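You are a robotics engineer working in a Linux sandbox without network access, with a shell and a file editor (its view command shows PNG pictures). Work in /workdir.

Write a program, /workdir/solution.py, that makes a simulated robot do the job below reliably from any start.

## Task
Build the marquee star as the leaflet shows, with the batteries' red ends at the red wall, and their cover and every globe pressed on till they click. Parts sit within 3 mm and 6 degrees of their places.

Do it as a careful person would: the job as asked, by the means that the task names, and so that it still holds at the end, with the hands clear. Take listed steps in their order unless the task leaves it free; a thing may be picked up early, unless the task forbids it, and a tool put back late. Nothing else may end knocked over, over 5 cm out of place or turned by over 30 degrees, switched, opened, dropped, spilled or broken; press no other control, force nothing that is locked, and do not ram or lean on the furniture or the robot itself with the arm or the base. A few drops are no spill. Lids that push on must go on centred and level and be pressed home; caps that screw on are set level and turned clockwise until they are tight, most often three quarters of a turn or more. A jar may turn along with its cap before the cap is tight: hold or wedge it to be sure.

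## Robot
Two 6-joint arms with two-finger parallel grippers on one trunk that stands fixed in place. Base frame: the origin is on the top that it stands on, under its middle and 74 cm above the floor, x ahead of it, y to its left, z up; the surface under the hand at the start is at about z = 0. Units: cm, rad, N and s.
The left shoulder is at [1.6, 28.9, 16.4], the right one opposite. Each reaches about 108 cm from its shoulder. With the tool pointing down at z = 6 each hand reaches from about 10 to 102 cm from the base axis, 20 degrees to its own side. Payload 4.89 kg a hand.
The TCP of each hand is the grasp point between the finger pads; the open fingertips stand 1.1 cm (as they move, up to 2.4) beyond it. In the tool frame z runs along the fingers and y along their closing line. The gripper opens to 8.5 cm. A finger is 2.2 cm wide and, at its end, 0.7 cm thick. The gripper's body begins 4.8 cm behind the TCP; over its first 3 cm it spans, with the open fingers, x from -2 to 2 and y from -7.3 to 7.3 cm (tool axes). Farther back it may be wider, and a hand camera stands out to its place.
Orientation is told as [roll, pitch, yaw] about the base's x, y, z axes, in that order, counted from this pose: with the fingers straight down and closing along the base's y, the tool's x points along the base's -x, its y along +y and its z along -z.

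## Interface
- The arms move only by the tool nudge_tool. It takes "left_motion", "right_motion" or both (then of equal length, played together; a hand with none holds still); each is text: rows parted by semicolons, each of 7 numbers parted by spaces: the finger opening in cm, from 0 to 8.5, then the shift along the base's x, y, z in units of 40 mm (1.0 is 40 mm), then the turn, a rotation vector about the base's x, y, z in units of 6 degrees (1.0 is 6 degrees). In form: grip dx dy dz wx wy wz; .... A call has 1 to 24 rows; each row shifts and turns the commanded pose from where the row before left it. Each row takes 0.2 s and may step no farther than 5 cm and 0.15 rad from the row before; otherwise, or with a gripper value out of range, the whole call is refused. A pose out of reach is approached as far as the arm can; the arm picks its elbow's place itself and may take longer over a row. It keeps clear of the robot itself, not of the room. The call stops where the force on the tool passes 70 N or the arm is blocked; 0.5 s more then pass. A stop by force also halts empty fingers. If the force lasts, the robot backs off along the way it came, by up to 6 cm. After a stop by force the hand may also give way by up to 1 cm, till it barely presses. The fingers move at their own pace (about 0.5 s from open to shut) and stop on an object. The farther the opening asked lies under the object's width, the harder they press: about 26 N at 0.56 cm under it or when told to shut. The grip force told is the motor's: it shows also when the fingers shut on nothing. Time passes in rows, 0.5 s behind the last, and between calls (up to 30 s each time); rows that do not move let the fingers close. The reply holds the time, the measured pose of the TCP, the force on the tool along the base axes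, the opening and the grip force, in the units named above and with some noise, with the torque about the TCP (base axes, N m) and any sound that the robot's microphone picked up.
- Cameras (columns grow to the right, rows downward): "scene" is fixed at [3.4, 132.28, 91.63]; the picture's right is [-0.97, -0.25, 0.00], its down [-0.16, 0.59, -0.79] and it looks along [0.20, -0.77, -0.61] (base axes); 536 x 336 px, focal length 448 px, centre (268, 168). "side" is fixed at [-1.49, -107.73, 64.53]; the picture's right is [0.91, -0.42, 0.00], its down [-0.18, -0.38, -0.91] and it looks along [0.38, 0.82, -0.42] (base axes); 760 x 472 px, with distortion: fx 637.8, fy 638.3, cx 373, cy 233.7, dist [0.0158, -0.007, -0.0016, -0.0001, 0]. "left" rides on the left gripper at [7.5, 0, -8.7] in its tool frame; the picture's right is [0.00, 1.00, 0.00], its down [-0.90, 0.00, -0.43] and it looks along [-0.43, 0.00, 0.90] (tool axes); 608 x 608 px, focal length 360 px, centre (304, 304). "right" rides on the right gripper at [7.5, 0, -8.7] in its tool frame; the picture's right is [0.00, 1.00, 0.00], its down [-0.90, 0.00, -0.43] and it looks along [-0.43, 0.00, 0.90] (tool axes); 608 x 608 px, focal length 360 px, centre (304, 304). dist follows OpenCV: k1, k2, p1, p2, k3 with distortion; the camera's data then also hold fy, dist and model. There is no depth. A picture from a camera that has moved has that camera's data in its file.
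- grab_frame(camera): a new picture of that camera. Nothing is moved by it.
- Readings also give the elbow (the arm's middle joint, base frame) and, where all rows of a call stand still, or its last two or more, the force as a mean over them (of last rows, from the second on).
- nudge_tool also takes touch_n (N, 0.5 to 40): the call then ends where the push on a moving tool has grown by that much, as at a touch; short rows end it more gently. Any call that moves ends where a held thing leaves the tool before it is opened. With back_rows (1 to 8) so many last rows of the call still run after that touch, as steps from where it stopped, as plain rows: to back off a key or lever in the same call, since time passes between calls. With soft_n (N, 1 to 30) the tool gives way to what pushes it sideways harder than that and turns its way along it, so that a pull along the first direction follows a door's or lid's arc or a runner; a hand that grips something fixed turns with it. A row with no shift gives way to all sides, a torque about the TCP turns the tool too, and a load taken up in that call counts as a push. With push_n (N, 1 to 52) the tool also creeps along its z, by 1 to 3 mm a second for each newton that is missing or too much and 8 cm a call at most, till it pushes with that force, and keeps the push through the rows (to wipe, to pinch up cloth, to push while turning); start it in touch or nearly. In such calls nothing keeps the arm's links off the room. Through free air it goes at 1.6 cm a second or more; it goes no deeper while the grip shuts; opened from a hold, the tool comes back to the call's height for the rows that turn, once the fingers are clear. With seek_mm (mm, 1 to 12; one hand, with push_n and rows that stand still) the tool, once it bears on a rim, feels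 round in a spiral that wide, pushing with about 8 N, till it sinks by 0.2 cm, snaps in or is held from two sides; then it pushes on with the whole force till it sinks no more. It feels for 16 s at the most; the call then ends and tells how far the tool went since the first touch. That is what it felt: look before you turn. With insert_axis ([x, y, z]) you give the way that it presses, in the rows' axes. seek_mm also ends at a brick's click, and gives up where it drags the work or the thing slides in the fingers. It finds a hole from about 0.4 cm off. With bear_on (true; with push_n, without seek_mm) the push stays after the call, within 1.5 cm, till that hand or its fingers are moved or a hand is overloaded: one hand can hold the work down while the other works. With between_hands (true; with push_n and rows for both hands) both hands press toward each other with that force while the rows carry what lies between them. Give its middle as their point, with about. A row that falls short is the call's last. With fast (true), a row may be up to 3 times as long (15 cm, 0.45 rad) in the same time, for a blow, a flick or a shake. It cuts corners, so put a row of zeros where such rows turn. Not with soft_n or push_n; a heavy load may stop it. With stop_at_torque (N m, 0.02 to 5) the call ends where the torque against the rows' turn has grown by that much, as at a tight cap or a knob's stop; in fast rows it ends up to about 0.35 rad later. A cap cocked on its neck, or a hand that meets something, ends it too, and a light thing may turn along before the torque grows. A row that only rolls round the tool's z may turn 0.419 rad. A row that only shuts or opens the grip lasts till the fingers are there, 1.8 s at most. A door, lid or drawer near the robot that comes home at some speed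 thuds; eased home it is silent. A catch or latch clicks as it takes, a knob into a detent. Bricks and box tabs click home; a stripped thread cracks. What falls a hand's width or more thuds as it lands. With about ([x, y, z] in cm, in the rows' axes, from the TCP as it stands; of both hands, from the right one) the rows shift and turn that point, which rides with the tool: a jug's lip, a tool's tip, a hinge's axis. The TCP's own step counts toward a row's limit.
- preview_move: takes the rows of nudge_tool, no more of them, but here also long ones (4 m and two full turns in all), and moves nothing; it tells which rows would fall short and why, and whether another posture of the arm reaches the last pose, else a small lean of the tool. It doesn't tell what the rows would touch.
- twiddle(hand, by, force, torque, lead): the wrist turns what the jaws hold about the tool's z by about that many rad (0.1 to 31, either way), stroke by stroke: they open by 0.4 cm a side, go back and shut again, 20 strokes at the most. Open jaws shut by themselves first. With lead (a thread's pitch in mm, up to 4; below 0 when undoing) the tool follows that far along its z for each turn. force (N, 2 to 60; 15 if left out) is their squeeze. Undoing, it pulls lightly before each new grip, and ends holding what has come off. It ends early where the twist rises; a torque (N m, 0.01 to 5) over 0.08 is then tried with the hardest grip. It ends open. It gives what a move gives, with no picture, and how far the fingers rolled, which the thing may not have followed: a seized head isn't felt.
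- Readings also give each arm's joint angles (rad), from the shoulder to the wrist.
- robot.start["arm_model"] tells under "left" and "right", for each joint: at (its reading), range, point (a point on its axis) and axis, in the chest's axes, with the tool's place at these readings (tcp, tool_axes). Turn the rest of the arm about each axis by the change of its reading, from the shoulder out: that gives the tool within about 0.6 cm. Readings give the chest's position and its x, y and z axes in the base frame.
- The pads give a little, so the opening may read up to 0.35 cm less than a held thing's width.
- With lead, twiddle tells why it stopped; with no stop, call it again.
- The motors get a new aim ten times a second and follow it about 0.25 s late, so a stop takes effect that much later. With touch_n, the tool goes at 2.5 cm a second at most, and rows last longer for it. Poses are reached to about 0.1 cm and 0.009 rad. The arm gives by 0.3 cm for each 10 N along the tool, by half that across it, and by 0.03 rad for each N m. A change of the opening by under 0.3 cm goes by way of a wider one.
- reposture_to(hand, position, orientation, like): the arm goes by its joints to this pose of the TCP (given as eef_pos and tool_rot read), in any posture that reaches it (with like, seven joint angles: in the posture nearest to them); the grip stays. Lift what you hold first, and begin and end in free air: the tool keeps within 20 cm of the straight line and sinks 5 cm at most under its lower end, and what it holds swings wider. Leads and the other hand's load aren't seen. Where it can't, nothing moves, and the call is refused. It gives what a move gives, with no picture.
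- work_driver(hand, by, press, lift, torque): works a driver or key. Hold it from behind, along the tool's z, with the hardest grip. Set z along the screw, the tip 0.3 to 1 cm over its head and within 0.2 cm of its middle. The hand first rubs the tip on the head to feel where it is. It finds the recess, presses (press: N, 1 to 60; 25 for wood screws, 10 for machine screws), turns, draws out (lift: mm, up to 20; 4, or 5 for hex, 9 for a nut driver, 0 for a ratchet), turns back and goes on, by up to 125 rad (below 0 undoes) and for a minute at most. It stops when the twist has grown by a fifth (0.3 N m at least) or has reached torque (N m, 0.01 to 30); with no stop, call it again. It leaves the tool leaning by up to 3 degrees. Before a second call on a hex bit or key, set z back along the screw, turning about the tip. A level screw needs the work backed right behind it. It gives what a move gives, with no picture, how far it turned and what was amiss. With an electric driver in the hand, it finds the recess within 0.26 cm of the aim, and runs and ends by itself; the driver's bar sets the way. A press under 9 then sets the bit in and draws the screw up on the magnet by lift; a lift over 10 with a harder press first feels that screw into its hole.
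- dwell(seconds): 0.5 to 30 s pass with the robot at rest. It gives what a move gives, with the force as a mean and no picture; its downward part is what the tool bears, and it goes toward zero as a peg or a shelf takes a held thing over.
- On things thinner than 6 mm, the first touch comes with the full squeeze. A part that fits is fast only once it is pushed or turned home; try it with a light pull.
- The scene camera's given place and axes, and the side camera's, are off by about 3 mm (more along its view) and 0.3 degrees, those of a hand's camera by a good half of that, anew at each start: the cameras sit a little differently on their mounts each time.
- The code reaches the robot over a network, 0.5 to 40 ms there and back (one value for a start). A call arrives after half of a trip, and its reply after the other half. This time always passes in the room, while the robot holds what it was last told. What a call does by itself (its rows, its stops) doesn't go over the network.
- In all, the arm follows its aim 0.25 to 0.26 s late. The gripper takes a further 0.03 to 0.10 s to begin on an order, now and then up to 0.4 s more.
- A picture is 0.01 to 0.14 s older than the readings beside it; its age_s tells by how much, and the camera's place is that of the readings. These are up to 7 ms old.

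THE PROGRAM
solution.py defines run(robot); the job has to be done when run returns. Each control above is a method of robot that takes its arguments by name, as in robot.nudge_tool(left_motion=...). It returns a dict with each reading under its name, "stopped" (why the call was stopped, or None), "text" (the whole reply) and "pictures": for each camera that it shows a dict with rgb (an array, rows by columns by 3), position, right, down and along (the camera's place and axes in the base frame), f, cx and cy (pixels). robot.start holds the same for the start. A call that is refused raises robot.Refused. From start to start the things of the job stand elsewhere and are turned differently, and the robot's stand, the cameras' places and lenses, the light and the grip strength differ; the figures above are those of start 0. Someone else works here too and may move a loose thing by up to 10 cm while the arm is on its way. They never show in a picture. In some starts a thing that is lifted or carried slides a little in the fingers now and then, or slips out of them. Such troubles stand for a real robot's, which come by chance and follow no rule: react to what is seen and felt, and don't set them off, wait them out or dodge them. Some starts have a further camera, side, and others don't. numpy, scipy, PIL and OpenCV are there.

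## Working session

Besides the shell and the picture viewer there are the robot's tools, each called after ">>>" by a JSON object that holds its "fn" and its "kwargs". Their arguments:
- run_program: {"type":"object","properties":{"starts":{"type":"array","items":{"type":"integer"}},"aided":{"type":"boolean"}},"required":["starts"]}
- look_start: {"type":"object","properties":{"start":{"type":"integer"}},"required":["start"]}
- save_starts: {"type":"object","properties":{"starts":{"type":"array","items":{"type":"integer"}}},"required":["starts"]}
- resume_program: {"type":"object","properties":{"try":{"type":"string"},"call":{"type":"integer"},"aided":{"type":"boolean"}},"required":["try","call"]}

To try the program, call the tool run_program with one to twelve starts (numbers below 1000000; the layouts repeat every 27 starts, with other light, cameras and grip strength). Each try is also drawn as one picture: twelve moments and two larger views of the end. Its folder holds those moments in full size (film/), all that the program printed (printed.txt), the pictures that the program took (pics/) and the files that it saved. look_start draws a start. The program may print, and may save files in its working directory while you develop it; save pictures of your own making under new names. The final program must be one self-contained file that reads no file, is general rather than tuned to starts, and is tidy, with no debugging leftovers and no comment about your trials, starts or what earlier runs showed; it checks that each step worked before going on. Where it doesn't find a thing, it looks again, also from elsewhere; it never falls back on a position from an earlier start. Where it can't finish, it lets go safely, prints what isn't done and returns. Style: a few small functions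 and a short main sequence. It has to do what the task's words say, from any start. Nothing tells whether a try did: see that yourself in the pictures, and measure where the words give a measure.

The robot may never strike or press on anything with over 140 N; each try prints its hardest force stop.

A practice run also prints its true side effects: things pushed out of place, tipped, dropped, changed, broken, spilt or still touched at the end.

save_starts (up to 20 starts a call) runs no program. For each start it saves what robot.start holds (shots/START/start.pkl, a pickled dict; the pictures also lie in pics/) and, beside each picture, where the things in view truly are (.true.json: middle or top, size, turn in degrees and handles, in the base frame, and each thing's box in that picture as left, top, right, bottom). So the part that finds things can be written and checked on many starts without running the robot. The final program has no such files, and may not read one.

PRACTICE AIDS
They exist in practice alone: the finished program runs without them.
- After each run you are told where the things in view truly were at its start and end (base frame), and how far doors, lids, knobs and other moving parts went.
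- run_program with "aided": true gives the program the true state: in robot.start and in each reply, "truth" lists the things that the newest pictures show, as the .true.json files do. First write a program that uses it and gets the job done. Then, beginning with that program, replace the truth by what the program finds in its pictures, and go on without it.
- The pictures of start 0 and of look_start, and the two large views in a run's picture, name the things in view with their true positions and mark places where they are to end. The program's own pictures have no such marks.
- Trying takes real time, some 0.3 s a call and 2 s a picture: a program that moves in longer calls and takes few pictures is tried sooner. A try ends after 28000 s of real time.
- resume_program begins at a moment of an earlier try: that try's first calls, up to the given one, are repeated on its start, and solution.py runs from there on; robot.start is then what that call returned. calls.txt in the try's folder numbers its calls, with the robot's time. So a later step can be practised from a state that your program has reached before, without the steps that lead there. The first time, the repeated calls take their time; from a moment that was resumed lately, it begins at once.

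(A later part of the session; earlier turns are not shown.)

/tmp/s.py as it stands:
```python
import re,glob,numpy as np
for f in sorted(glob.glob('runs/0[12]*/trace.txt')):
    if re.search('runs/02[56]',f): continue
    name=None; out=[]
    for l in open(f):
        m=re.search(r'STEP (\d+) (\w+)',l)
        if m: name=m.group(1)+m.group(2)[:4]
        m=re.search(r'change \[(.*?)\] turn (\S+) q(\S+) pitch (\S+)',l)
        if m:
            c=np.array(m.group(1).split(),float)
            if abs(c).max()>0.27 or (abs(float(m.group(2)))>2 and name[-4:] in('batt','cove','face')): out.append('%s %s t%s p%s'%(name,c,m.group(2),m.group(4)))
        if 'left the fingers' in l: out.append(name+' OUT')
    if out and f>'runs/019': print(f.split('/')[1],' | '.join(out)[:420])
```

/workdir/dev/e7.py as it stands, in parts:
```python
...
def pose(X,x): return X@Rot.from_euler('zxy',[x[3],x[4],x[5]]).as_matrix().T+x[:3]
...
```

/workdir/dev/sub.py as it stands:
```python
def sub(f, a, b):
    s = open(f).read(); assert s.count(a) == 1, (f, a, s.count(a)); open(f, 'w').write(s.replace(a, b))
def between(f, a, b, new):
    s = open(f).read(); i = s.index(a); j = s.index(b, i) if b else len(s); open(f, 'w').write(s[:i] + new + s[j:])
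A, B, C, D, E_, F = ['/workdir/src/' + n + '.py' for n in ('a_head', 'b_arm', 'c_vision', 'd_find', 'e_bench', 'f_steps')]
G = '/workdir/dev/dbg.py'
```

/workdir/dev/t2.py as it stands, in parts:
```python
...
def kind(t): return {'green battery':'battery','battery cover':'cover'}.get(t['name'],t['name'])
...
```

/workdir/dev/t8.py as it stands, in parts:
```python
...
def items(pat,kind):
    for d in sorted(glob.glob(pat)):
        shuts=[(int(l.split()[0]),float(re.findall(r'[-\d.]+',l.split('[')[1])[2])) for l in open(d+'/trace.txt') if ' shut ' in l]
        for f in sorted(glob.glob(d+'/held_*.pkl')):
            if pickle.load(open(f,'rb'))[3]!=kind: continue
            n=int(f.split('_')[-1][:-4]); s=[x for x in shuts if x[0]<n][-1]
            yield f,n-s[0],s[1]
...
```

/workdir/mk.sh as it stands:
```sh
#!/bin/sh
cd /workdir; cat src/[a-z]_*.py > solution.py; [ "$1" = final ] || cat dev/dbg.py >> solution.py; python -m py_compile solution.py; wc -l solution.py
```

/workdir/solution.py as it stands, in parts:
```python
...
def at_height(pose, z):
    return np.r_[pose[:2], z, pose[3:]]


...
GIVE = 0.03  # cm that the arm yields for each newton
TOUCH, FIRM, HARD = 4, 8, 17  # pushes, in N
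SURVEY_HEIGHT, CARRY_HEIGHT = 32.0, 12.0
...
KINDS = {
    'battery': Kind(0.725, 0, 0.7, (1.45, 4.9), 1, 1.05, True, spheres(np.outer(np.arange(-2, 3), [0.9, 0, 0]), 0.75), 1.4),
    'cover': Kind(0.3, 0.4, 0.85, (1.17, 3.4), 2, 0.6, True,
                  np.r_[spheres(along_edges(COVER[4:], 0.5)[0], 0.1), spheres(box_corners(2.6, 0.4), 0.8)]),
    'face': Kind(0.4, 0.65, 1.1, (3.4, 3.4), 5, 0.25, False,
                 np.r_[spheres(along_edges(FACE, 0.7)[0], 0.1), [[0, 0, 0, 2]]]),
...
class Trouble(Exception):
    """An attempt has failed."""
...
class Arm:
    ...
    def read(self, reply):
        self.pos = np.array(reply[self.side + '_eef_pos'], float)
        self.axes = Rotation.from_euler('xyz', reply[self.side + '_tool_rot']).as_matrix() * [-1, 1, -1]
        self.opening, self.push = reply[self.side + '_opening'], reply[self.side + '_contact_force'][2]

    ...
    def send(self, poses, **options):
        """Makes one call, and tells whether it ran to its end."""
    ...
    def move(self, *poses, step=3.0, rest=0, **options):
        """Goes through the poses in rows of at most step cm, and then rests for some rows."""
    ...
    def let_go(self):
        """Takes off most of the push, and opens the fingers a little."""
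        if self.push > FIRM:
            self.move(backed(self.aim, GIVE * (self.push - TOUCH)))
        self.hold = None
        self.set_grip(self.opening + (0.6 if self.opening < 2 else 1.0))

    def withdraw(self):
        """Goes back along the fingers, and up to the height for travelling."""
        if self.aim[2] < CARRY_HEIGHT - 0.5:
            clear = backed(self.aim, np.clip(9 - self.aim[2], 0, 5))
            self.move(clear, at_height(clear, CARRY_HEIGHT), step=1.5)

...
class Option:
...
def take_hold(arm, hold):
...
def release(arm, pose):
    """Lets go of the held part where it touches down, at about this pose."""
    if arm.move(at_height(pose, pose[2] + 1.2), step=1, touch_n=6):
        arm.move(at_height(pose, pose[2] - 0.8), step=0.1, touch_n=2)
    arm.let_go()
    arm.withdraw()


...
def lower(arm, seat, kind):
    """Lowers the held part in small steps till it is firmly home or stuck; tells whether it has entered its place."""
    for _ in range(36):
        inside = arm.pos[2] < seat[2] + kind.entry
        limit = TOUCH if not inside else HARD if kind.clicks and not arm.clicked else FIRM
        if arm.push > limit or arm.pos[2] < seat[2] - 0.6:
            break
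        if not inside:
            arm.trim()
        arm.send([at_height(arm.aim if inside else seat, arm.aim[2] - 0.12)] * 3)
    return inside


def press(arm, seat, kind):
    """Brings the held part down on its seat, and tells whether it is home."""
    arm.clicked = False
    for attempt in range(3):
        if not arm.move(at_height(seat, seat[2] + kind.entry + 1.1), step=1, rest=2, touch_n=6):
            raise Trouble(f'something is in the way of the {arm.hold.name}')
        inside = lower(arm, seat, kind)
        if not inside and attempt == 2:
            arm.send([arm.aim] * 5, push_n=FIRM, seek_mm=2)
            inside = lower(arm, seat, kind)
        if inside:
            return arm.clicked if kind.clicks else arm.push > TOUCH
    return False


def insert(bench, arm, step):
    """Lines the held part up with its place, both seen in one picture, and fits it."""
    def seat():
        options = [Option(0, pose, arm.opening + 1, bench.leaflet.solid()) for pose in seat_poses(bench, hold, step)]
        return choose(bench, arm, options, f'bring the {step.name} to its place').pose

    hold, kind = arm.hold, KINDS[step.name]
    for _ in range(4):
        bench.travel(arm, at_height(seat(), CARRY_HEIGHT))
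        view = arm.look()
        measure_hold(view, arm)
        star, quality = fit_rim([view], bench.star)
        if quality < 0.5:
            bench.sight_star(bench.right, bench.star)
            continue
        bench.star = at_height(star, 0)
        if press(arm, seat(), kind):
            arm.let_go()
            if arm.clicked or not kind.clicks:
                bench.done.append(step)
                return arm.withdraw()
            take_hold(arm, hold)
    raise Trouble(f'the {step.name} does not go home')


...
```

```bash
cd /workdir; for s in 93 110 126 78 59 99; do echo "== $s"; awk '/STEP 2/,/STEP 4/' runs/029_start$s/trace.txt | grep -E "TROUBLE|shut|held|pressed|STEP|rim|touch_n.*stopped" | cut -c1-150; done | head -90; python /tmp/s.py | grep 029
```

```text
== 93
 122  212 STEP 2 cover real 293
 145  268    nudge r {'touch_n': 3} [ 16.22 -18.98   2.65] F [0.2 0.8 0.8] op 2.43 stopped in row 9 (right hand): the force on the tool changed by as 
 147  270    shut 1.22 [ 16.24 -18.96   2.69]
 151  277   held [-0.18  0.07  2.53] change [-0.18  0.07  0.43] turn 0.13 q0.93/1 pitch -5.1
 151  277   rim 1 [ 35.62  17.19   4.72 355.38   0.  ] moved [-0.25 -0.02 -0.05] q0.93
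 169  299   pressed True off [-0.    0.03  0.2 ] yaw -0.16
 172  302 STEP 3 face real 383
 185  333   rim 3 [35.64 17.19  4.72 67.19  0.  ] moved [ 0.14 -0.06  1.19] q0.98 [ 0.   -0.2   0.03  0.01  0.28  0.06]
 193  355    shut 3.36 [35.79 52.99  2.61]
 197  362   held [-0.07  0.04  2.22] change [-0.07  0.04  0.22] turn -0.14 q1.00/1 pitch 0.1
 197  362   rim 1 [ 35.64  17.2    4.72 355.13   0.  ] moved [ 0.01  0.01 -0.05] q1.00
 212  380   pressed True off [-0.05 -0.03  0.  ] yaw 0.02
 215  383 STEP 4 white globe real 485
== 110
 138  238 STEP 2 cover real 338
 153  254    nudge r {'touch_n': 3} [ 22.77 -28.69   2.85] F [-0.3  0.3  1.5] op 2.38 stopped in row 9 (right hand): the force on the tool changed by 
 155  255    shut 1.21 [ 22.79 -28.68   2.88]
 161  271    nudge r {'touch_n': 2} [ 45.24 -47.12   2.87] F [ 0.4 -0.2  0.6] op 1.21 stopped in row 12 (right hand): the force on the tool changed by
 170  286    nudge r {'touch_n': 3} [ 44.95 -47.08   2.63] F [0.4 0.6 1.2] op 2.37 stopped in row 9 (right hand): the force on the tool changed by as 
 172  288    shut 1.19 [ 44.94 -47.09   2.68]
 176  295   held [ 0.01 -0.1   2.43] change [ 0.01 -0.1   0.33] turn 0.02 q1.00/1 pitch -0.2
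 176  295   rim 1 [ 36.39   5.69   4.72 266.24   0.  ] moved [-0.01  0.32  0.02] q0.86
 195  317   pressed True off [ 0.04  0.   -0.02] yaw -0.01
 198  321 STEP 3 face real 421
 211  350   rim 3 [36.34  5.72  4.72 50.29  0.  ] moved [ 0.09 -0.03  2.29] q0.94 [ 0.09  0.14  0.29 -0.05 -0.03  0.02]
 218  370    nudge l {'touch_n': 3} [32.9  43.15  2.46] F [-0.2 -0.3  0.2] op 4.63 stopped in row 8 (left hand): the force on the tool changed by as m
 220  372    shut 3.36 [32.9  43.13  2.66]
 224  379   held [-0.12 -0.07  2.82] change [-0.12 -0.07  0.82] turn 0.09 q1.00/1 pitch -0.2
 224  379   rim 1 [ 36.34   5.72   4.72 266.28   0.  ] moved [ 0.   -0.   -0.01] q1.00
 241  399   pressed True off [-0.   -0.03 -0.04] yaw -0.08
 244  403 STEP 4 white globe real 518
== 126
 134  233 STEP 2 cover real 314
 149  248    nudge r {'touch_n': 3} [ 12.   -18.17   2.84] F [ 0.7 -0.3  0.2] op 2.38 stopped in row 9 (right hand): the force on the tool changed by 
 151  250    shut 1.24 [ 12.   -18.22   2.89]
 156  263    nudge r {'touch_n': 2} [16.12 15.37  2.89] F [-0.8  0.3 -0.3] op 1.24 stopped in row 11 (right hand): the force on the tool changed by as
 165  278    nudge r {'touch_n': 3} [16.12 15.04  2.64] F [0.4 1.  0.8] op 2.4 stopped in row 9 (right hand): the force on the tool changed by as muc 
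 167  280    shut 1.21 [16.13 15.04  2.71]
 171  285   held [ 0.11 -0.09  2.45] change [ 0.11 -0.09  0.35] turn 0.11 q0.99/1 pitch 0.5
 171  285   rim 1 [ 35.77  14.38   4.72 357.63   0.  ] moved [-0.1  -0.06 -0.02] q0.92
 190  308   pressed True off [ 0.02  0.01 -0.05] yaw -0.03
 193  312 STEP 3 face real 393
 206  342   rim 3 [35.7  14.29  4.72 69.4   0.  ] moved [ 0.2  -0.21  0.4 ] q0.99 [ 0.17 -0.11 -0.02  0.24  0.09  0.  ]
 213  363    nudge l {'touch_n': 3} [31.65 48.87  2.45] F [-0.1  0.3  0.1] op 4.63 stopped in row 8 (left hand): the force on the tool changed by as m
 215  365    shut 3.42 [31.65 48.83  2.62]
 219  372   held [ 0.14 -0.06  2.25] change [ 0.14 -0.06  0.25] turn 0.45 q1.00/1 pitch 0.0
 219  372   rim 1 [ 35.68  14.27   4.72 357.4    0.  ] moved [-0.02 -0.02  0.  ] q1.00
 237  394   pressed True off [ 0.02 -0.01 -0.  ] yaw -0.05
 240  397 STEP 4 white globe real 497
== 78
 136  248 STEP 2 cover real 319
 144  269    nudge r {'touch_n': 3} [ 12.5  -10.38   2.66] F [ 0.4 -0.2  1.1] op 2.4 stopped in row 9 (right hand): the force on the tool changed by a
 146  270    shut 1.19 [ 12.53 -10.46   2.69]
 150  277   held [0.05 0.06 2.44] change [0.05 0.06 0.34] turn 0.07 q0.97/1 pitch 0.2
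 150  277   rim 1 [33.99 22.11  4.72  1.86  0.  ] moved [-0.04 -0.    0.01] q0.94
 170  301   pressed True off [-0.02  0.03 -0.02] yaw -0.41
 173  305 STEP 3 face real 372
 185  334   rim 3 [34.01 22.12  4.72  1.88  0.  ] moved [ 0.01  0.12 -1.12] q0.99 [ 0.19  0.17 -0.19  0.1  -0.07  0.04]
 192  355    nudge l {'touch_n': 3} [44.35 56.05  2.45] F [-0.3  0.1  1.3] op 4.64 stopped in row 8 (left hand): the force on the tool changed by as m
 194  357    shut 3.4 [44.35 56.08  2.64]
 198  364   held [0.04 0.04 2.23] change [0.04 0.04 0.23] turn 0.23 q1.00/1 pitch 0.2
 198  364   rim 1 [34.   22.13  4.72  1.82  0.  ] moved [-0.    0.   -0.06] q0.86
 211  380    nudge l {'touch_n': 6} [34.04 22.06  6.57] F [ 0.8  0.4 -0.4] op 3.38 stopped in row 1 (left hand): the force on the tool changed by as m
 211  380 TROUBLE something is in the way of the face
 216  392    nudge l {'touch_n': 2} [37.05 57.95  2.97] F [-0.3 -1.3  2.4] op 3.38 stopped in row 11 (left hand): the force on the tool changed by as 
 266  476   rim 3 [33.98 22.05  4.72  1.75  0.  ] moved [-0.02  0.05  1.75] q0.93 [ 0.21  0.15  0.04  0.02  0.11 -0.09]
 276  530    nudge l {'touch_n': 3} [37.08 57.95  2.45] F [-0.3 -0.3 -0.3] op 4.58 stopped in row 8 (left hand): the force on the tool changed by as m
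 278  532    shut 3.43 [37.07 57.97  2.61]
 282  539   held [0.09 0.03 2.22] change [0.09 0.03 0.22] turn 0.28 q1.00/1 pitch -0.4
 282  539   rim 1 [34.01 22.13  4.72  1.82  0.  ] moved [0.03 0.08 0.06] q0.92
 298  558   pressed True off [ 0.07  0.01 -0.01] yaw -0.16
 301  562 STEP 4 white globe real 667
== 59
 135  234 STEP 2 cover real 307
 145  249    nudge r {'touch_n': 3} [ 12.76 -26.42   2.9 ] F [ 0.3 -0.3  0.2] op 2.41 stopped in row 9 (right hand): the force on the tool changed by 
 147  251    shut 1.19 [ 12.78 -26.42   2.94]
 152  263    nudge r {'touch_n': 2} [16.28  0.48  2.92] F [-0.1  0.6  0.3] op 1.19 stopped in row 10 (right hand): the force on the tool changed by as
 161  278    nudge r {'touch_n': 3} [15.7   0.04  2.65] F [ 0.2 -0.9 -0.1] op 2.37 stopped in row 9 (right hand): the force on the tool changed by as 
 163  280    shut 1.21 [15.73  0.07  2.73]
 167  285   held [-0.2   0.02  2.48] change [-0.2   0.02  0.38] turn -0.28 q0.95/1 pitch 0.5
 167  285   rim 1 [37.69  4.67  4.72  2.1   0.  ] moved [-0.36 -0.02  0.08] q0.93
 189  311   pressed True off [ 0.02  0.06 -0.07] yaw -0.08
 192  314 STEP 3 face real 384
 205  344   rim 3 [37.7   4.65  4.72  2.41  0.  ] moved [ 0.45 -0.1  -0.59] q0.96 [ 0.06 -0.12  0.16  0.12  0.09  0.07]
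 229  366    shut 3.41 [27.89 38.73  2.84]
 234  376    nudge l {'touch_n': 2} [40.27 40.97  3.87] F [1.4 0.2 0. ] op 3.34 stopped in row 2 (left hand): the force on the tool changed by as much
 243  395    nudge l {'touch_n': 3} [40.36 40.7   2.49] F [-1.1 -0.7  0.7] op 4.56 stopped in row 9 (left hand): the force on the tool changed by as m
 245  397    shut 3.39 [40.41 40.7   2.63]
 249  404   held [ 0.13 -0.01  2.23] change [ 0.13 -0.01  0.23] turn 0.57 q0.98/1 pitch 0.0
029_start110 2cove [ 0.01 -0.1   0.33] t0.02 p-0.2 | 3face [-0.12 -0.07  0.82] t0.09 p-0.2 | 10pink [ 0.09 -0.11 -0.29] t0.00 p-1.8
029_start126 2cove [ 0.11 -0.09  0.35] t0.11 p0.5
029_start59 2cove [-0.2   0.02  0.38] t-0.28 p0.5 | 5whit [-0.01  0.03 -0.28] t0.00 p0.1
029_start78 2cove [0.05 0.06 0.34] t0.07 p0.2
029_start93 2cove [-0.18  0.07  0.43] t0.13 p-5.1
029_start99 2cove [-0.06  0.05  0.35] t0.00 p0.4 | 6whit [-0.07 -0.13 -0.28] t0.00 p-1.3 | 12pink [ 0.   -0.06 -0.28] t0.00 p-1.3 | 13pink [ 0.07 -0.1  -0.39] t0.00 p-0.5
```

```bash
cd /workdir; sed -n '/^ 198 /,/^ 216 /p' runs/029_start78/trace.txt | cut -c1-700; sed -n '/^ 282 /,/^ 301 /p' runs/029_start78/trace.txt | cut -c1-700; sed -n '/^ 205 /,/^ 249 /p' runs/029_start59/trace.txt | cut -c1-200; grep -h "lower False" runs/02[4789]*/trace.txt | wc -l;  grep -h "lower True" runs/02[4789]*/trace.txt | wc -l; grep -c "lower False" runs/02[4789]*/trace.txt | grep -v ":0"
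```

```text
 198  364   held [0.04 0.04 2.23] change [0.04 0.04 0.23] turn 0.23 q1.00/1 pitch 0.2
 198  364   rim 1 [34.   22.13  4.72  1.82  0.  ] moved [-0.    0.   -0.06] q0.86
 199  364   seat [34.05 22.08  6.23  1.58  0.  ]
 200  367    nudge l {'touch_n': 6} [34.08 22.17  7.61] F [ 0.  -0.2 -0.5] op 3.38  
 210  379   lower False +0.02,-0.00,-0.3 z1.25/-1 | +0.03,-0.00,-0.2 z1.22/-0 | +0.02,-0.07,+0.0 z1.08/1 | -0.04,-0.06,+0.1 z0.91/-1 | -0.01,+0.04,+0.0 z0.78/-1 | +0.00,+0.04,+0.0 z0.64/-2 | +0.02,+0.05,+0.0 z0.54/-0 | -0.01,-0.04,+0.0 z0.42/-0 | -0.01,-0.02,-0.2 z0.34/-0 | +0.00,-0.02,-0.2 z0.34/7
 211  380    nudge l {'touch_n': 6} [34.04 22.06  6.57] F [ 0.8  0.4 -0.4] op 3.38 stopped in row 1 (left hand): the force on the tool changed by as much 
 211  380 TROUBLE something is in the way of the face
 212  380   choose put the face down cost 0.76 [37.06 58.    2.63 47.77  0.  ] clear 9.00 [37.  58.   0.4 48.   0. ] q1.00 ready
 215  389    nudge l {'touch_n': 6} [37.06 57.98  3.82] F [-1.   0.6 -0.9] op 3.38  
 216  392    nudge l {'touch_n': 2} [37.05 57.95  2.97] F [-0.3 -1.3  2.4] op 3.38 stopped in row 11 (left hand): the force on the tool changed by as muc 
 282  539   held [0.09 0.03 2.22] change [0.09 0.03 0.22] turn 0.28 q1.00/1 pitch -0.4
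 282  539   rim 1 [34.01 22.13  4.72  1.82  0.  ] moved [0.03 0.08 0.06] q0.92
 283  539   seat [34.1  22.1   6.22  1.53  0.  ]
 284  542    nudge l {'touch_n': 6} [34.12 22.13  7.54] F [ 0.3  0.8 -0.7] op 3.43  
 298  558   lower True +0.02,+0.02,-0.2 z1.23/-1 | +0.01,+0.01,-0.2 z1.10/0 | +0.00,-0.07,-0.2 z1.01/-0 | +0.02,+0.03,+0.2 z0.82/-0 | +0.03,-0.08,+0.2 z0.69/-1 | -0.06,+0.04,+0.2 z0.57/0 | -0.08,+0.03,+0.2 z0.45/-1 | +0.03,+0.01,-0.3 z0.41/-1 | -0.01,-0.06,-0.2 z0.28/-2 | -0.02,-0.05,-0.3 z0.11/-0 | +0.02,-0.02,-0.1 z0.04/-1 | +0.03,+0.00,-0.2 z-0.00/4 | +0.04,+0.00,-0.2 z-0.00/2 | +0.07,+0.01,-0.2 z-0.01/11
 298  558   pressed True off [ 0.07  0.01 -0.01] yaw -0.16
 301  562 STEP 4 white globe real 667
 205  344   rim 3 [37.7   4.65  4.72  2.41  0.  ] moved [ 0.45 -0.1  -0.59] q0.96 [ 0.06 -0.12  0.16  0.12  0.09  0.07]
 214  344   choose grip a face cost 3.52 [27.75 38.75  2.83 61.37 15.  ] clear 9.00 [27.67 38.6   0.62 61.37  0.  ] q1.00 RELAY lean 15
 225  351   choose grip a face cost 2.91 [27.77 38.79  2.63 61.43 15.  ] clear 9.00 [27.69 38.63  0.42 61.43  0.  ] q1.00 RELAY lean 15
 227  363    nudge l {'touch_n': 6} [28.06 38.97  3.86] F [0.2 0.2 0.9] op 4.64  
 228  365    nudge l {'touch_n': 3} [27.81 38.76  2.68] F [ 0.2 -0.3 -0.5] op 4.64  
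 229  366    shut 3.41 [27.89 38.73  2.84]
 231  368   choose put the face down cost 0.80 [40.16 41.07  2.61 24.   15.  ] clear 9.00 [40.  41.   0.4 24.   0. ] q1.00 RELAY lean 15
 233  376    nudge l {'touch_n': 6} [40.27 40.96  3.9 ] F [-0.1  0.  -1. ] op 3.34  
 234  376    nudge l {'touch_n': 2} [40.27 40.97  3.87] F [1.4 0.2 0. ] op 3.34 stopped in row 2 (left hand): the force on the tool changed by as much 
 237  379   choose grip a face cost 0.03 [40.  41.   2.4 24.   0. ] clear 9.00 [40.  41.   0.4 24.   0. ] q1.00 ready
 240  381   choose grip a face cost 0.01 [40.23 40.8   2.39 23.85  0.  ] clear 9.00 [40.23 40.8   0.39 23.85  0.  ] q1.00 ready
 242  392    nudge l {'touch_n': 6} [40.24 40.73  3.6 ] F [ 0.8  0.1 -0.4] op 4.56  
 243  395    nudge l {'touch_n': 3} [40.36 40.7   2.49] F [-1.1 -0.7  0.7] op 4.56 stopped in row 9 (left hand): the force on the tool changed by as much 
 245  397    shut 3.39 [40.41 40.7   2.63]
 249  404   held [ 0.13 -0.01  2.23] change [ 0.13 -0.01  0.23] turn 0.57 q0.98/1 pitch 0.0
7
477
runs/028_start107/trace.txt:6
runs/029_start78/trace.txt:1
```

```bash
cd /workdir; cat > /tmp/r.py <<'EOF'
import re,glob,numpy as np,collections
R=collections.defaultdict(list); G=collections.defaultdict(list)
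for f in sorted(glob.glob('runs/02[789]*/trace.txt')):
    for l in open(f):
        m=re.search(r'choose (put the|grip a) (\w+).*?cost \S+ \[(.*?)\]',l)
        if m: name=m.group(2); p=np.array(m.group(3).split(),float)
        m=re.search(r"touch_n': 2} \[(.*?)\]",l)
        if m: R[name].append(round(float(m.group(1).split()[2])-p[2],1).item())
        m=re.search(r"touch_n': 3} \[(.*?)\].*stopped",l)
        if m: G[name].append(round(float(m.group(1).split()[2])-p[2],1).item())
for k in R: print(k,sorted(collections.Counter(R[k]).items()))
for k in G: print('grip',k,sorted(collections.Counter(G[k]).items()))
EOF
python /tmp/r.py; grep -B4 -A3 "lower False" runs/028_start107/trace.txt | cut -c1-420 | head -36;  grep -B7 -A3 "sits badly" runs/028_start106/trace.txt | cut -c1-200
```

```text
battery [(-0.2, 1), (-0.1, 10), (-0.0, 8), (0.1, 1), (0.3, 1)]
cover [(-0.1, 1), (-0.0, 5), (0.1, 1), (0.3, 4), (0.6, 1), (0.7, 1)]
white [(-0.2, 1), (-0.1, 16), (0.0, 18), (0.1, 7), (0.2, 2)]
face [(0.1, 1), (0.2, 1), (0.3, 1), (1.3, 1)]
pink [(-0.5, 1), (-0.2, 1), (-0.1, 2), (-0.0, 6), (0.1, 3), (0.2, 2)]
grip cover [(0.2, 5), (0.3, 3), (0.4, 2)]
grip face [(0.1, 6)]
grip battery [(-0.2, 1)]
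 344  561   held [0.09 0.02 1.15] change [ 0.09  0.02 -0.27] turn 0.00 q0.87/15 pitch -2.1
 344  561   rim 1 [22.86 16.63  4.72  1.2   0.  ] moved [-0.   -0.01 -0.  ] q0.94
 345  561   seat [27.18 13.74  7.15 61.2   0.  ]
 346  565    nudge r {'touch_n': 6} [27.17 13.66  8.53] F [ 0.5 -0.9  0. ] op 2.49  
 355  575   lower False +0.00,-0.06,+0.3 z1.28/-0 | +0.03,+0.01,-0.2 z1.18/0 | -0.06,+0.05,-0.2 z1.10/-1 | -0.04,+0.07,-0.2 z1.05/2 | -0.01,-0.04,+0.1 z0.83/2 | -0.02,-0.05,+0.1 z0.67/2 | -0.01,-0.06,+0.0 z0.49/-0 | -0.03,-0.07,+0.0 z0.40/1 | -0.02,-0.02,-0.0 z0.37/4
 356  576    nudge r {'touch_n': 6} [27.2  13.8   8.45] F [ 0.6 -0.1  0.1] op 2.49  
 368  590   lower True +0.00,+0.06,-0.0 z1.31/-0 | +0.01,+0.05,-0.0 z1.14/1 | -0.03,-0.02,+0.1 z1.05/-1 | -0.02,-0.02,+0.1 z0.89/0 | +0.00,-0.01,-0.0 z0.76/1 | +0.00,-0.01,-0.0 z0.75/-0 | +0.00,-0.00,-0.0 z0.52/0 | +0.00,-0.00,-0.0 z0.38/1 | +0.00,-0.00,-0.0 z0.36/2 | +0.01,-0.02,-0.0 z0.34/6 | +0.02,-0.00,+0.1 z0.30/7 | +0.01,-0.01,-0.0 z0.23/9 snap
 368  590   pressed True off [ 0.01 -0.01  0.23] yaw -0.01
--
 375  596   held [ 0.38 -0.01  0.83] change [ 0.28 -0.03 -0.31] turn 0.00 q0.89/15 pitch -5.2
 375  596   rim 1 [22.88 16.68  4.72  1.29  0.  ] moved [0.02 0.05 0.09] q0.96
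 376  596   seat [27.31 14.06  6.83 61.29  0.  ]
 377  600    nudge r {'touch_n': 6} [27.35 14.15  8.2 ] F [-0.2 -0.1  0.1] op 2.45  
 379  602   lower False +0.01,+0.04,-0.1 z1.34/2 | +0.01,+0.07,-0.1 z1.33/4
 380  603    nudge r {'touch_n': 6} [27.26 14.05  8.28] F [-0.2  0.5 -0.4] op 2.45  
 382  605   lower False -0.01,-0.00,-0.1 z1.36/1 | -0.01,+0.02,-0.1 z1.34/4
 383  606    nudge r {'touch_n': 6} [27.29 14.1   8.25] F [ 0.5  0.4 -0.5] op 2.45  
 386  610   lower False -0.04,+0.05,-0.1 z1.37/1 | +0.07,+0.03,+0.5 z1.35/4 | +0.09,-0.00,+0.0 z1.35/7
 387  613    nudge r {'push_n': 8, 'seek_mm': 2} [27.22 13.79  7.39] F [-0.1  0.1  1.1] op 2.45 stopped in row 5 (right hand): it sank and bears again, or is held fro heard: snap
 389  615   lower False -0.02,-0.12,-0.1 z0.58/4 | -0.01,-0.09,-0.1 z0.55/6
 389  615   pressed False off [-0.01 -0.09  0.55] yaw -0.10
 391  617    nudge r {} [27.33 14.13 12.08] F [ 0.1 -0.5  0.2] op 2.45  heard: pop
 393  618   held [ 0.29 -0.    1.14] change [-0.09  0.01  0.31] turn 0.00 q0.86/15 pitch -2.7
 393  618   rim 1 [22.94 16.8   4.72  1.97  0.  ] moved [0.06 0.12 0.68] q0.95
 394  618   seat [27.36 14.16  7.14 61.97  0.  ]
 395  622    nudge r {'touch_n': 6} [27.38 14.22  8.58] F [ 0.7  0.7 -0.1] op 2.45  
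 406  634   lower False -0.00,+0.08,+0.3 z1.34/-0 | -0.04,-0.02,-0.3 z1.24/0 | -0.02,-0.03,-0.3 z1.08/0 | +0.02,+0.10,+0.2 z1.03/1 | -0.03,+0.01,-0.3 z0.91/1 | -0.02,-0.08,+0.1 z0.70/0 | -0.01,-0.08,+0.1 z0.60/0 | -0.00,-0.06,+0.1 z0.51/0 | -0.00,-0.07,+0.1 z0.40/1 | +0.01,+0.02,-0.4 z0.39/3 | +0.03,+0.03,+0.2 z0.38/5
 407  636    nudge r {'touch_n': 6} [27.41 14.21  8.64] F [-0.1  0.  -0.2] op 2.45  
 421  652   lower True +0.02,+0.00,+0.1 z1.36/0 | -0.00,+0.00,+0.1 z1.25/0 | +0.02,+0.01,-0.4 z1.13/-0 | +0.01,+0.04,+0.1 z0.98/-1 | +0.04,+0.03,+0.1 z0.86/-1 | +0.03,+0.00,+0.1 z0.79/-1 | +0.03,+0.01,-0.1 z0.62/-1 | +0.01,-0.02,-0.1 z0.53/-0 | +0.02,-0.02,-0.1 z0.41/0 | +0.02,-0.02,-0.1 z0.37/2 | -0.02,+0.00,-0.2 z0.35/5 | -0.00,+0.00,-0.1 z0.32/7 | -0.02,-0.04,-0.3 z0.23/7 snap | -0.02,-0.04,-0.3 z0.23/10
 421  652   pressed True off [-0.02 -0.04  0.23] yaw -0.26
 519  789   pressed True off [-0.01  0.03 -0.13] yaw 0.25
 522  793 STEP 13 pink globe real 1377
 523  793   choose grip a pink globe cost 6.93 [ 28.28  -7.37   2.86   4.22 -15.  ] clear 0.42 [ 28.42  -7.36   1.43 169.22  73.  ] q0.89 RELAY lean -15
 526  797   choose grip a pink globe cost 1.87 [28.36 -7.39  2.94  0.    0.  ] clear 0.26 [28.36 -7.39  1.52  0.    0.  ] q0.96 ready
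 529  804    nudge r {'touch_n': 6} [28.4  -7.39  4.13] F [ 0.6 -0.1 -0.2] op 3.72  
 530  806    nudge r {'touch_n': 5} [28.31 -7.31  2.89] F [-0.9  0.4  1.9] op 3.72 stopped in row 4 (right hand): the force on the tool changed by as muc 
 532  808    shut 2.49 [28.29 -7.3   3.05]
 536  813 TROUBLE the pink globe sits badly in the fingers
 537  813   choose put the pink globe down cost 0.02 [44.    2.    3.47 24.    0.  ] clear 2.76 [44.    2.    2.05 24.    0.  ] q1.00 ready
 539  820    nudge r {'touch_n': 6} [43.97  2.02  4.69] F [-0.6  0.   0.6] op 2.49  
 540  824    nudge r {'touch_n': 2} [43.99  2.06  3.01] F [0.2 0.1 0.4] op 2.49 stopped in row 18 (right hand): the force on the tool changed by as mu 
```

```bash
cd /workdir; sed -n '/STEP 8/,/STEP 9/p' runs/028_start107/trace.txt | grep -E "choose|shut|held" | cut -c1-170;  ls runs/028_start107/pics/*_right.png | xargs -n1 basename | tr '\n' ' ' | cut -c250-700; grep -h "held" runs/02[789]*/trace.txt | grep -o "q[0-9.]*/[0-9]*" | cut -d/ -f2 | sort -n | uniq -c
```

```text
 333  540   choose grip a white globe cost 1.14 [ 47.4  -16.74   4.05  60.     0.  ] clear 1.07 [ 47.4  -16.74   2.63   0.     0.  ] q0.90 ready
 336  546   choose grip a white globe cost 0.08 [ 47.26 -16.79   4.16  60.     0.  ] clear 1.20 [ 47.26 -16.79   2.74   0.     0.  ] q1.00 ready
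 340  555    shut 2.49 [ 47.29 -16.87   4.07]
 344  561   held [0.09 0.02 1.15] change [ 0.09  0.02 -0.27] turn 0.00 q0.87/15 pitch -2.1
 371  593    shut 2.45 [27.18 13.74  7.51]
 375  596   held [ 0.38 -0.01  0.83] change [ 0.28 -0.03 -0.31] turn 0.00 q0.89/15 pitch -5.2
 387  613    nudge r {'push_n': 8, 'seek_mm': 2} [27.22 13.79  7.39] F [-0.1  0.1  1.1] op 2.45 stopped in row 5 (right hand): it sank and bears again, or is held fro hea
 393  618   held [ 0.29 -0.    1.14] change [-0.09  0.01  0.31] turn 0.00 q0.86/15 pitch -2.7
ng 271_right.png 280_right.png 305_right.png 314_right.png 341_right.png 351_right.png 374_right.png 384_right.png 416_right.png 434_right.png 470_right.png 479_right.png 503_right.png 512_right.png 538_right.png 548_right.png 571_right.png 581_right.png 606_right.png 623_right.png 640_right.png 649_right.png 
    312 1
      8 2
     10 3
      7 6
      3 7
      1 9
      1 11
     50 15
```

```bash
cd /workdir; sed -n '/^ 368 /,/^ 375 /p' runs/028_start107/trace.txt | cut -c1-200 | tail -6; grep -c "pop" runs/02[4789]*/trace.txt | grep -v ":0"; for f in runs/02[789]*/trace.txt; do awk '/STEP/{s=$5} /held.*\/15/{printf "%s%s:%s ", s, "", $0 ~ /x/ ? "" : $(NF-2)} END{print ""}' $f | sed "s|^|${f:5:12} |"; done | awk 'NF>1' | cut -c1-150
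python - <<'EOF'
import cv2,numpy as np
ims=[cv2.imread('/workdir/runs/028_start107/pics/%s_right.png'%n) for n in ('351','384','416','434')]
cv2.imwrite('/workdir/v/a.png',np.vstack([np.hstack([cv2.resize(i,None,fx=.6,fy=.6,interpolation=cv2.INTER_AREA) for i in ims])[:, :1456],np.hstack([cv2.resize(i[290:472,213:395],None,fx=2,fy=2,interpolation=cv2.INTER_CUBIC) for i in ims])]))
EOF
```

```text
 368  590   lower True +0.00,+0.06,-0.0 z1.31/-0 | +0.01,+0.05,-0.0 z1.14/1 | -0.03,-0.02,+0.1 z1.05/-1 | -0.02,-0.02,+0.1 z0.89/0 | +0.00,-0.01,-0.0 z0.76/1 | +0.00,-0.01,-0.0 z0.75/-0 | +0.00,-0.00,
 368  590   pressed True off [ 0.01 -0.01  0.23] yaw -0.01
 370  592    nudge r {} [27.19 13.74  7.5 ] F [-0.3 -0.5 -0.4] op 3.49  heard: pop
 371  593    shut 2.45 [27.18 13.74  7.51]
 375  596   held [ 0.38 -0.01  0.83] change [ 0.28 -0.03 -0.31] turn 0.00 q0.89/15 pitch -5.2
runs/028_start107/trace.txt:2
027_start101 battery:q0.78/15 pink:q0.87/15 
027_start102 battery:q0.87/15 cover:q0.90/15 white:q0.83/15 white:q0.82/15 pink:q0.90/15 pink:q0.90/15 pink:q0.86/15 pink:q0.90/15 
027_start103 battery:q0.85/15 white:q0.90/15 pink:q0.88/15 
027_start104 battery:q0.90/15 pink:q0.89/15 
027_start84/ pink:q0.89/15 pink:q0.87/15 
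027_start87/ battery:q0.88/15 white:q0.90/15 pink:q0.88/15 pink:q0.90/15 pink:q0.88/15 
027_start88/ battery:q0.80/15 
027_start91/ cover:q0.89/15 
027_start92/ battery:q0.88/15 
027_start96/ white:q0.90/15 
028_start105 battery:q0.89/15 
028_start106 white:q0.85/15 
028_start107 battery:q0.88/15 white:q0.90/15 white:q0.90/15 white:q0.87/15 white:q0.87/15 white:q0.89/15 white:q0.86/15 pink:q0.88/15 pink:q0.85/15 
028_start109 pink:q0.85/15 pink:q0.87/15 
028_start94/ battery:q0.88/15 
028_start98/ battery:q0.88/15 white:q0.88/15 white:q0.85/15 pink:q0.88/15 pink:q0.87/15 
029_start126 pink:q0.89/15 pink:q0.89/15 
029_start78/ battery:q0.90/15 
029_start93/ battery:q0.90/15 
029_start99/ pink:q0.87/15 
```

View /workdir/v/a.png

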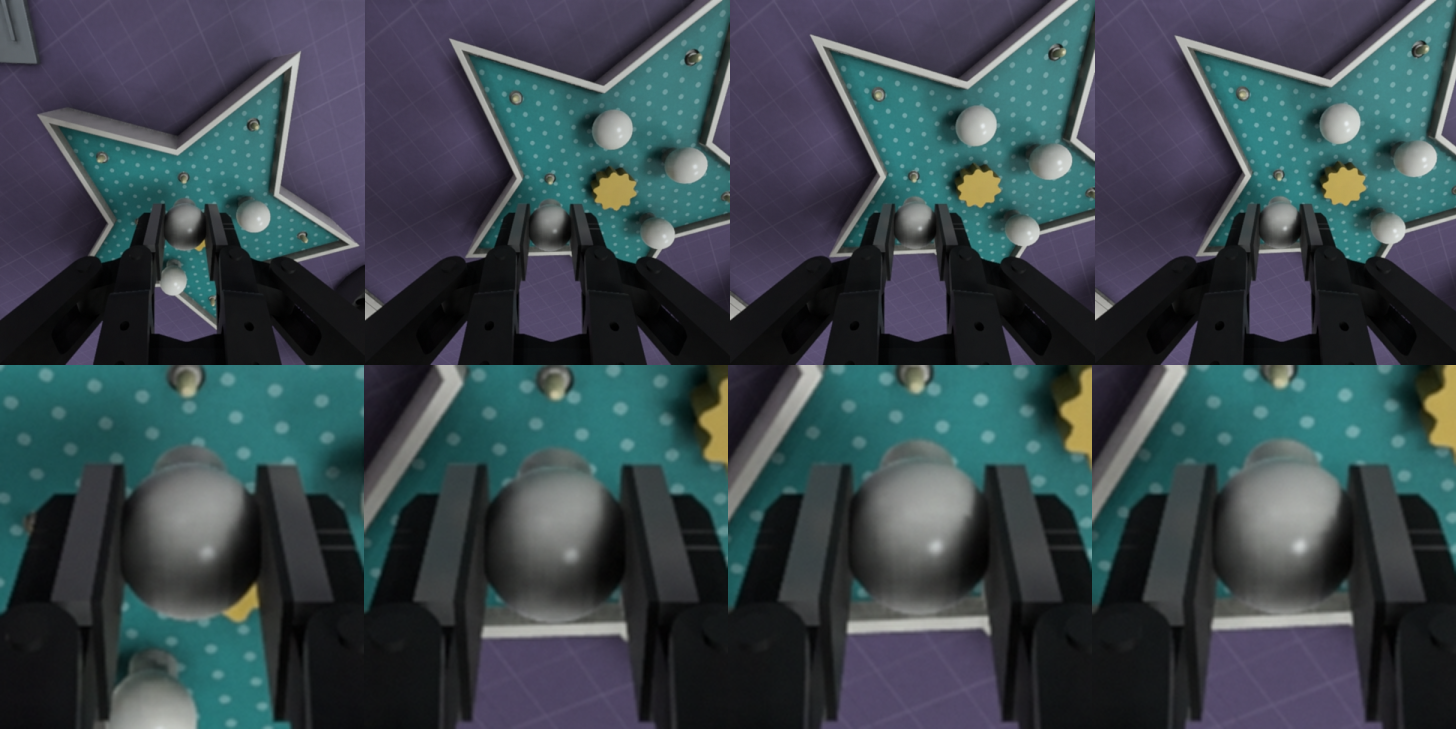

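```bash
cd /workdir; cat > /tmp/g.py <<'EOF'
import re,glob,numpy as np
R=[]
for f in sorted(glob.glob('runs/02[789]*/trace.txt')):
    for l in open(f):
        m=re.search(r'choose grip a (\w+).*?cost \S+ \[(.*?)\].*?\[(.*?)\]',l)
        if m: name=m.group(1); p=np.array(m.group(2).split(),float); part=np.array(m.group(3).split(),float); n=0; first=True
        m=re.search(r'shut \S+ \[(.*?)\]',l)
        if m: sh=np.array(m.group(1).split(),float)
        m=re.search(r'held \[(.*?)\] change \[(.*?)\] turn \S+ q(\S+)/(\d+) pitch (\S+)',l)
        if m: off=np.array(m.group(1).split(),float); ch=np.array(m.group(2).split(),float); n+=1; q=float(m.group(3)); pit=float(m.group(5))
        m=re.search(r'pressed True off \[(.*?)\]',l)
        if m and name in('white','pink') and n==1:
            o=np.array(m.group(1).split(),float); true=off[2]+o[2]
            rest=2.05 if part[2]<2.35 else 2.65
            R.append([off[2]-true, off[2]-ch[2]-true, sh[2]-part[2]-true, sh[2]-rest-true, name=='white', q, ch[0], part[2]-rest])
R=np.array(R); np.set_printoptions(precision=2,suppress=True)
print(len(R))
for i,k in enumerate(['fit','planned','measured hand - seen z','measured hand - known z']):
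    print(k,'mean %.2f sd %.3f'%(R[:,i].mean(),R[:,i].std()),np.percentile(R[:,i],[0,1,5,50,95,99,100]))
print('seen z err',np.percentile(R[:,7],[0,1,5,50,95,99,100]))
print('x change',np.percentile(R[:,6],[0,1,5,50,95,99,100]))
for w in (0,1):
    for lo,hi in((0,.9),(.9,.96),(.96,2)):
        s=(R[:,4]==w)&(R[:,5]>lo)&(R[:,5]<=hi); print(w,lo,s.sum(),'%.2f %.3f'%(R[s,0].mean(),R[s,0].std()))
EOF
python /tmp/g.py
```

```text
273
fit mean 0.04 sd 0.071 [-0.23 -0.16 -0.07  0.04  0.16  0.23  0.27]
planned mean 0.11 sd 0.107 [-0.52 -0.12 -0.06  0.11  0.25  0.36  0.45]
measured hand - seen z mean 0.10 sd 0.076 [-0.17 -0.07 -0.02  0.09  0.21  0.33  0.4 ]
measured hand - known z mean 0.08 sd 0.067 [-0.21 -0.06  0.01  0.07  0.2   0.3   0.34]
seen z err [-0.19 -0.16 -0.12 -0.02  0.08  0.12  0.16]
x change [-0.21 -0.14 -0.1   0.03  0.16  0.21  0.24]
0 0 26 0.09 0.078
0 0.9 73 0.05 0.069
0 0.96 35 0.06 0.048
1 0 13 0.04 0.127
1 0.9 74 0.01 0.057
1 0.96 52 0.02 0.053
```

```bash
cd /workdir; cat > /tmp/e.py <<'EOF'
exec(open('dev/sub.py').read())
between(F, "def press(arm, seat, kind):", "def insert(", '''def press(arm, seat, kind):
    """Brings the held part down on its seat, and tells whether it is home."""
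    arm.clicked, above = False, at_height(seat, seat[2] + kind.entry + 1.1)
    if not arm.move(above, step=1, rest=2, touch_n=6):
        raise Trouble(f'something is in the way of the {arm.hold.name}')
    for attempt in range(3):
        inside = lower(arm, seat, kind)
        if not inside and attempt == 2:
            arm.send([arm.aim] * 5, push_n=2 * TOUCH, seek_mm=2)
            inside = lower(arm, seat, kind)
        if inside:
            return arm.clicked if kind.clicks else arm.push > TOUCH
        arm.move(above, step=1, rest=2)
    return False


''')
sub(F, "inside = arm.pos[2] < seat[2] + kind.entry", "inside = arm.clicked or arm.pos[2] < seat[2] + kind.entry")
sub(A, "TOUCH, FIRM, HARD = 4, 8, 17", "TOUCH, FIRM, HARD = 4, 10, 17")
sub(B, "if self.push > FIRM:", "if self.push > 2 * TOUCH:")
sub(F, """        arm.move(at_height(pose, pose[2] - 0.8), step=0.1, touch_n=2)
""", """        for touch in (2, 3):
            if arm.pos[2] > pose[2] + 0.5:
                arm.move(at_height(pose, pose[2] - 0.8), step=0.1, touch_n=touch)
""")
sub(F, """            if arm.clicked or not kind.clicks:
                bench.done.append(step)
                return arm.withdraw()
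            take_hold(arm, hold)
""", """            if arm.clicked or not kind.clicks:
                return finish(bench, arm, step)
            take_hold(arm, hold)
""")
sub(F, "def insert(", '''def finish(bench, arm, step):
    """Takes the open hand off a fitted part. The step is done unless the part springs out meanwhile."""
    arm.withdraw()
    if KINDS[step.name].clicks and not arm.clicked:
        raise Trouble(f'the {step.name} sprang out')
    bench.done.append(step)


def insert(''')
EOF
python /tmp/e.py; ./mk.sh; cat dev/fault.py >> solution.py; python -m py_compile solution.py
```

```text
1194 solution.py
```

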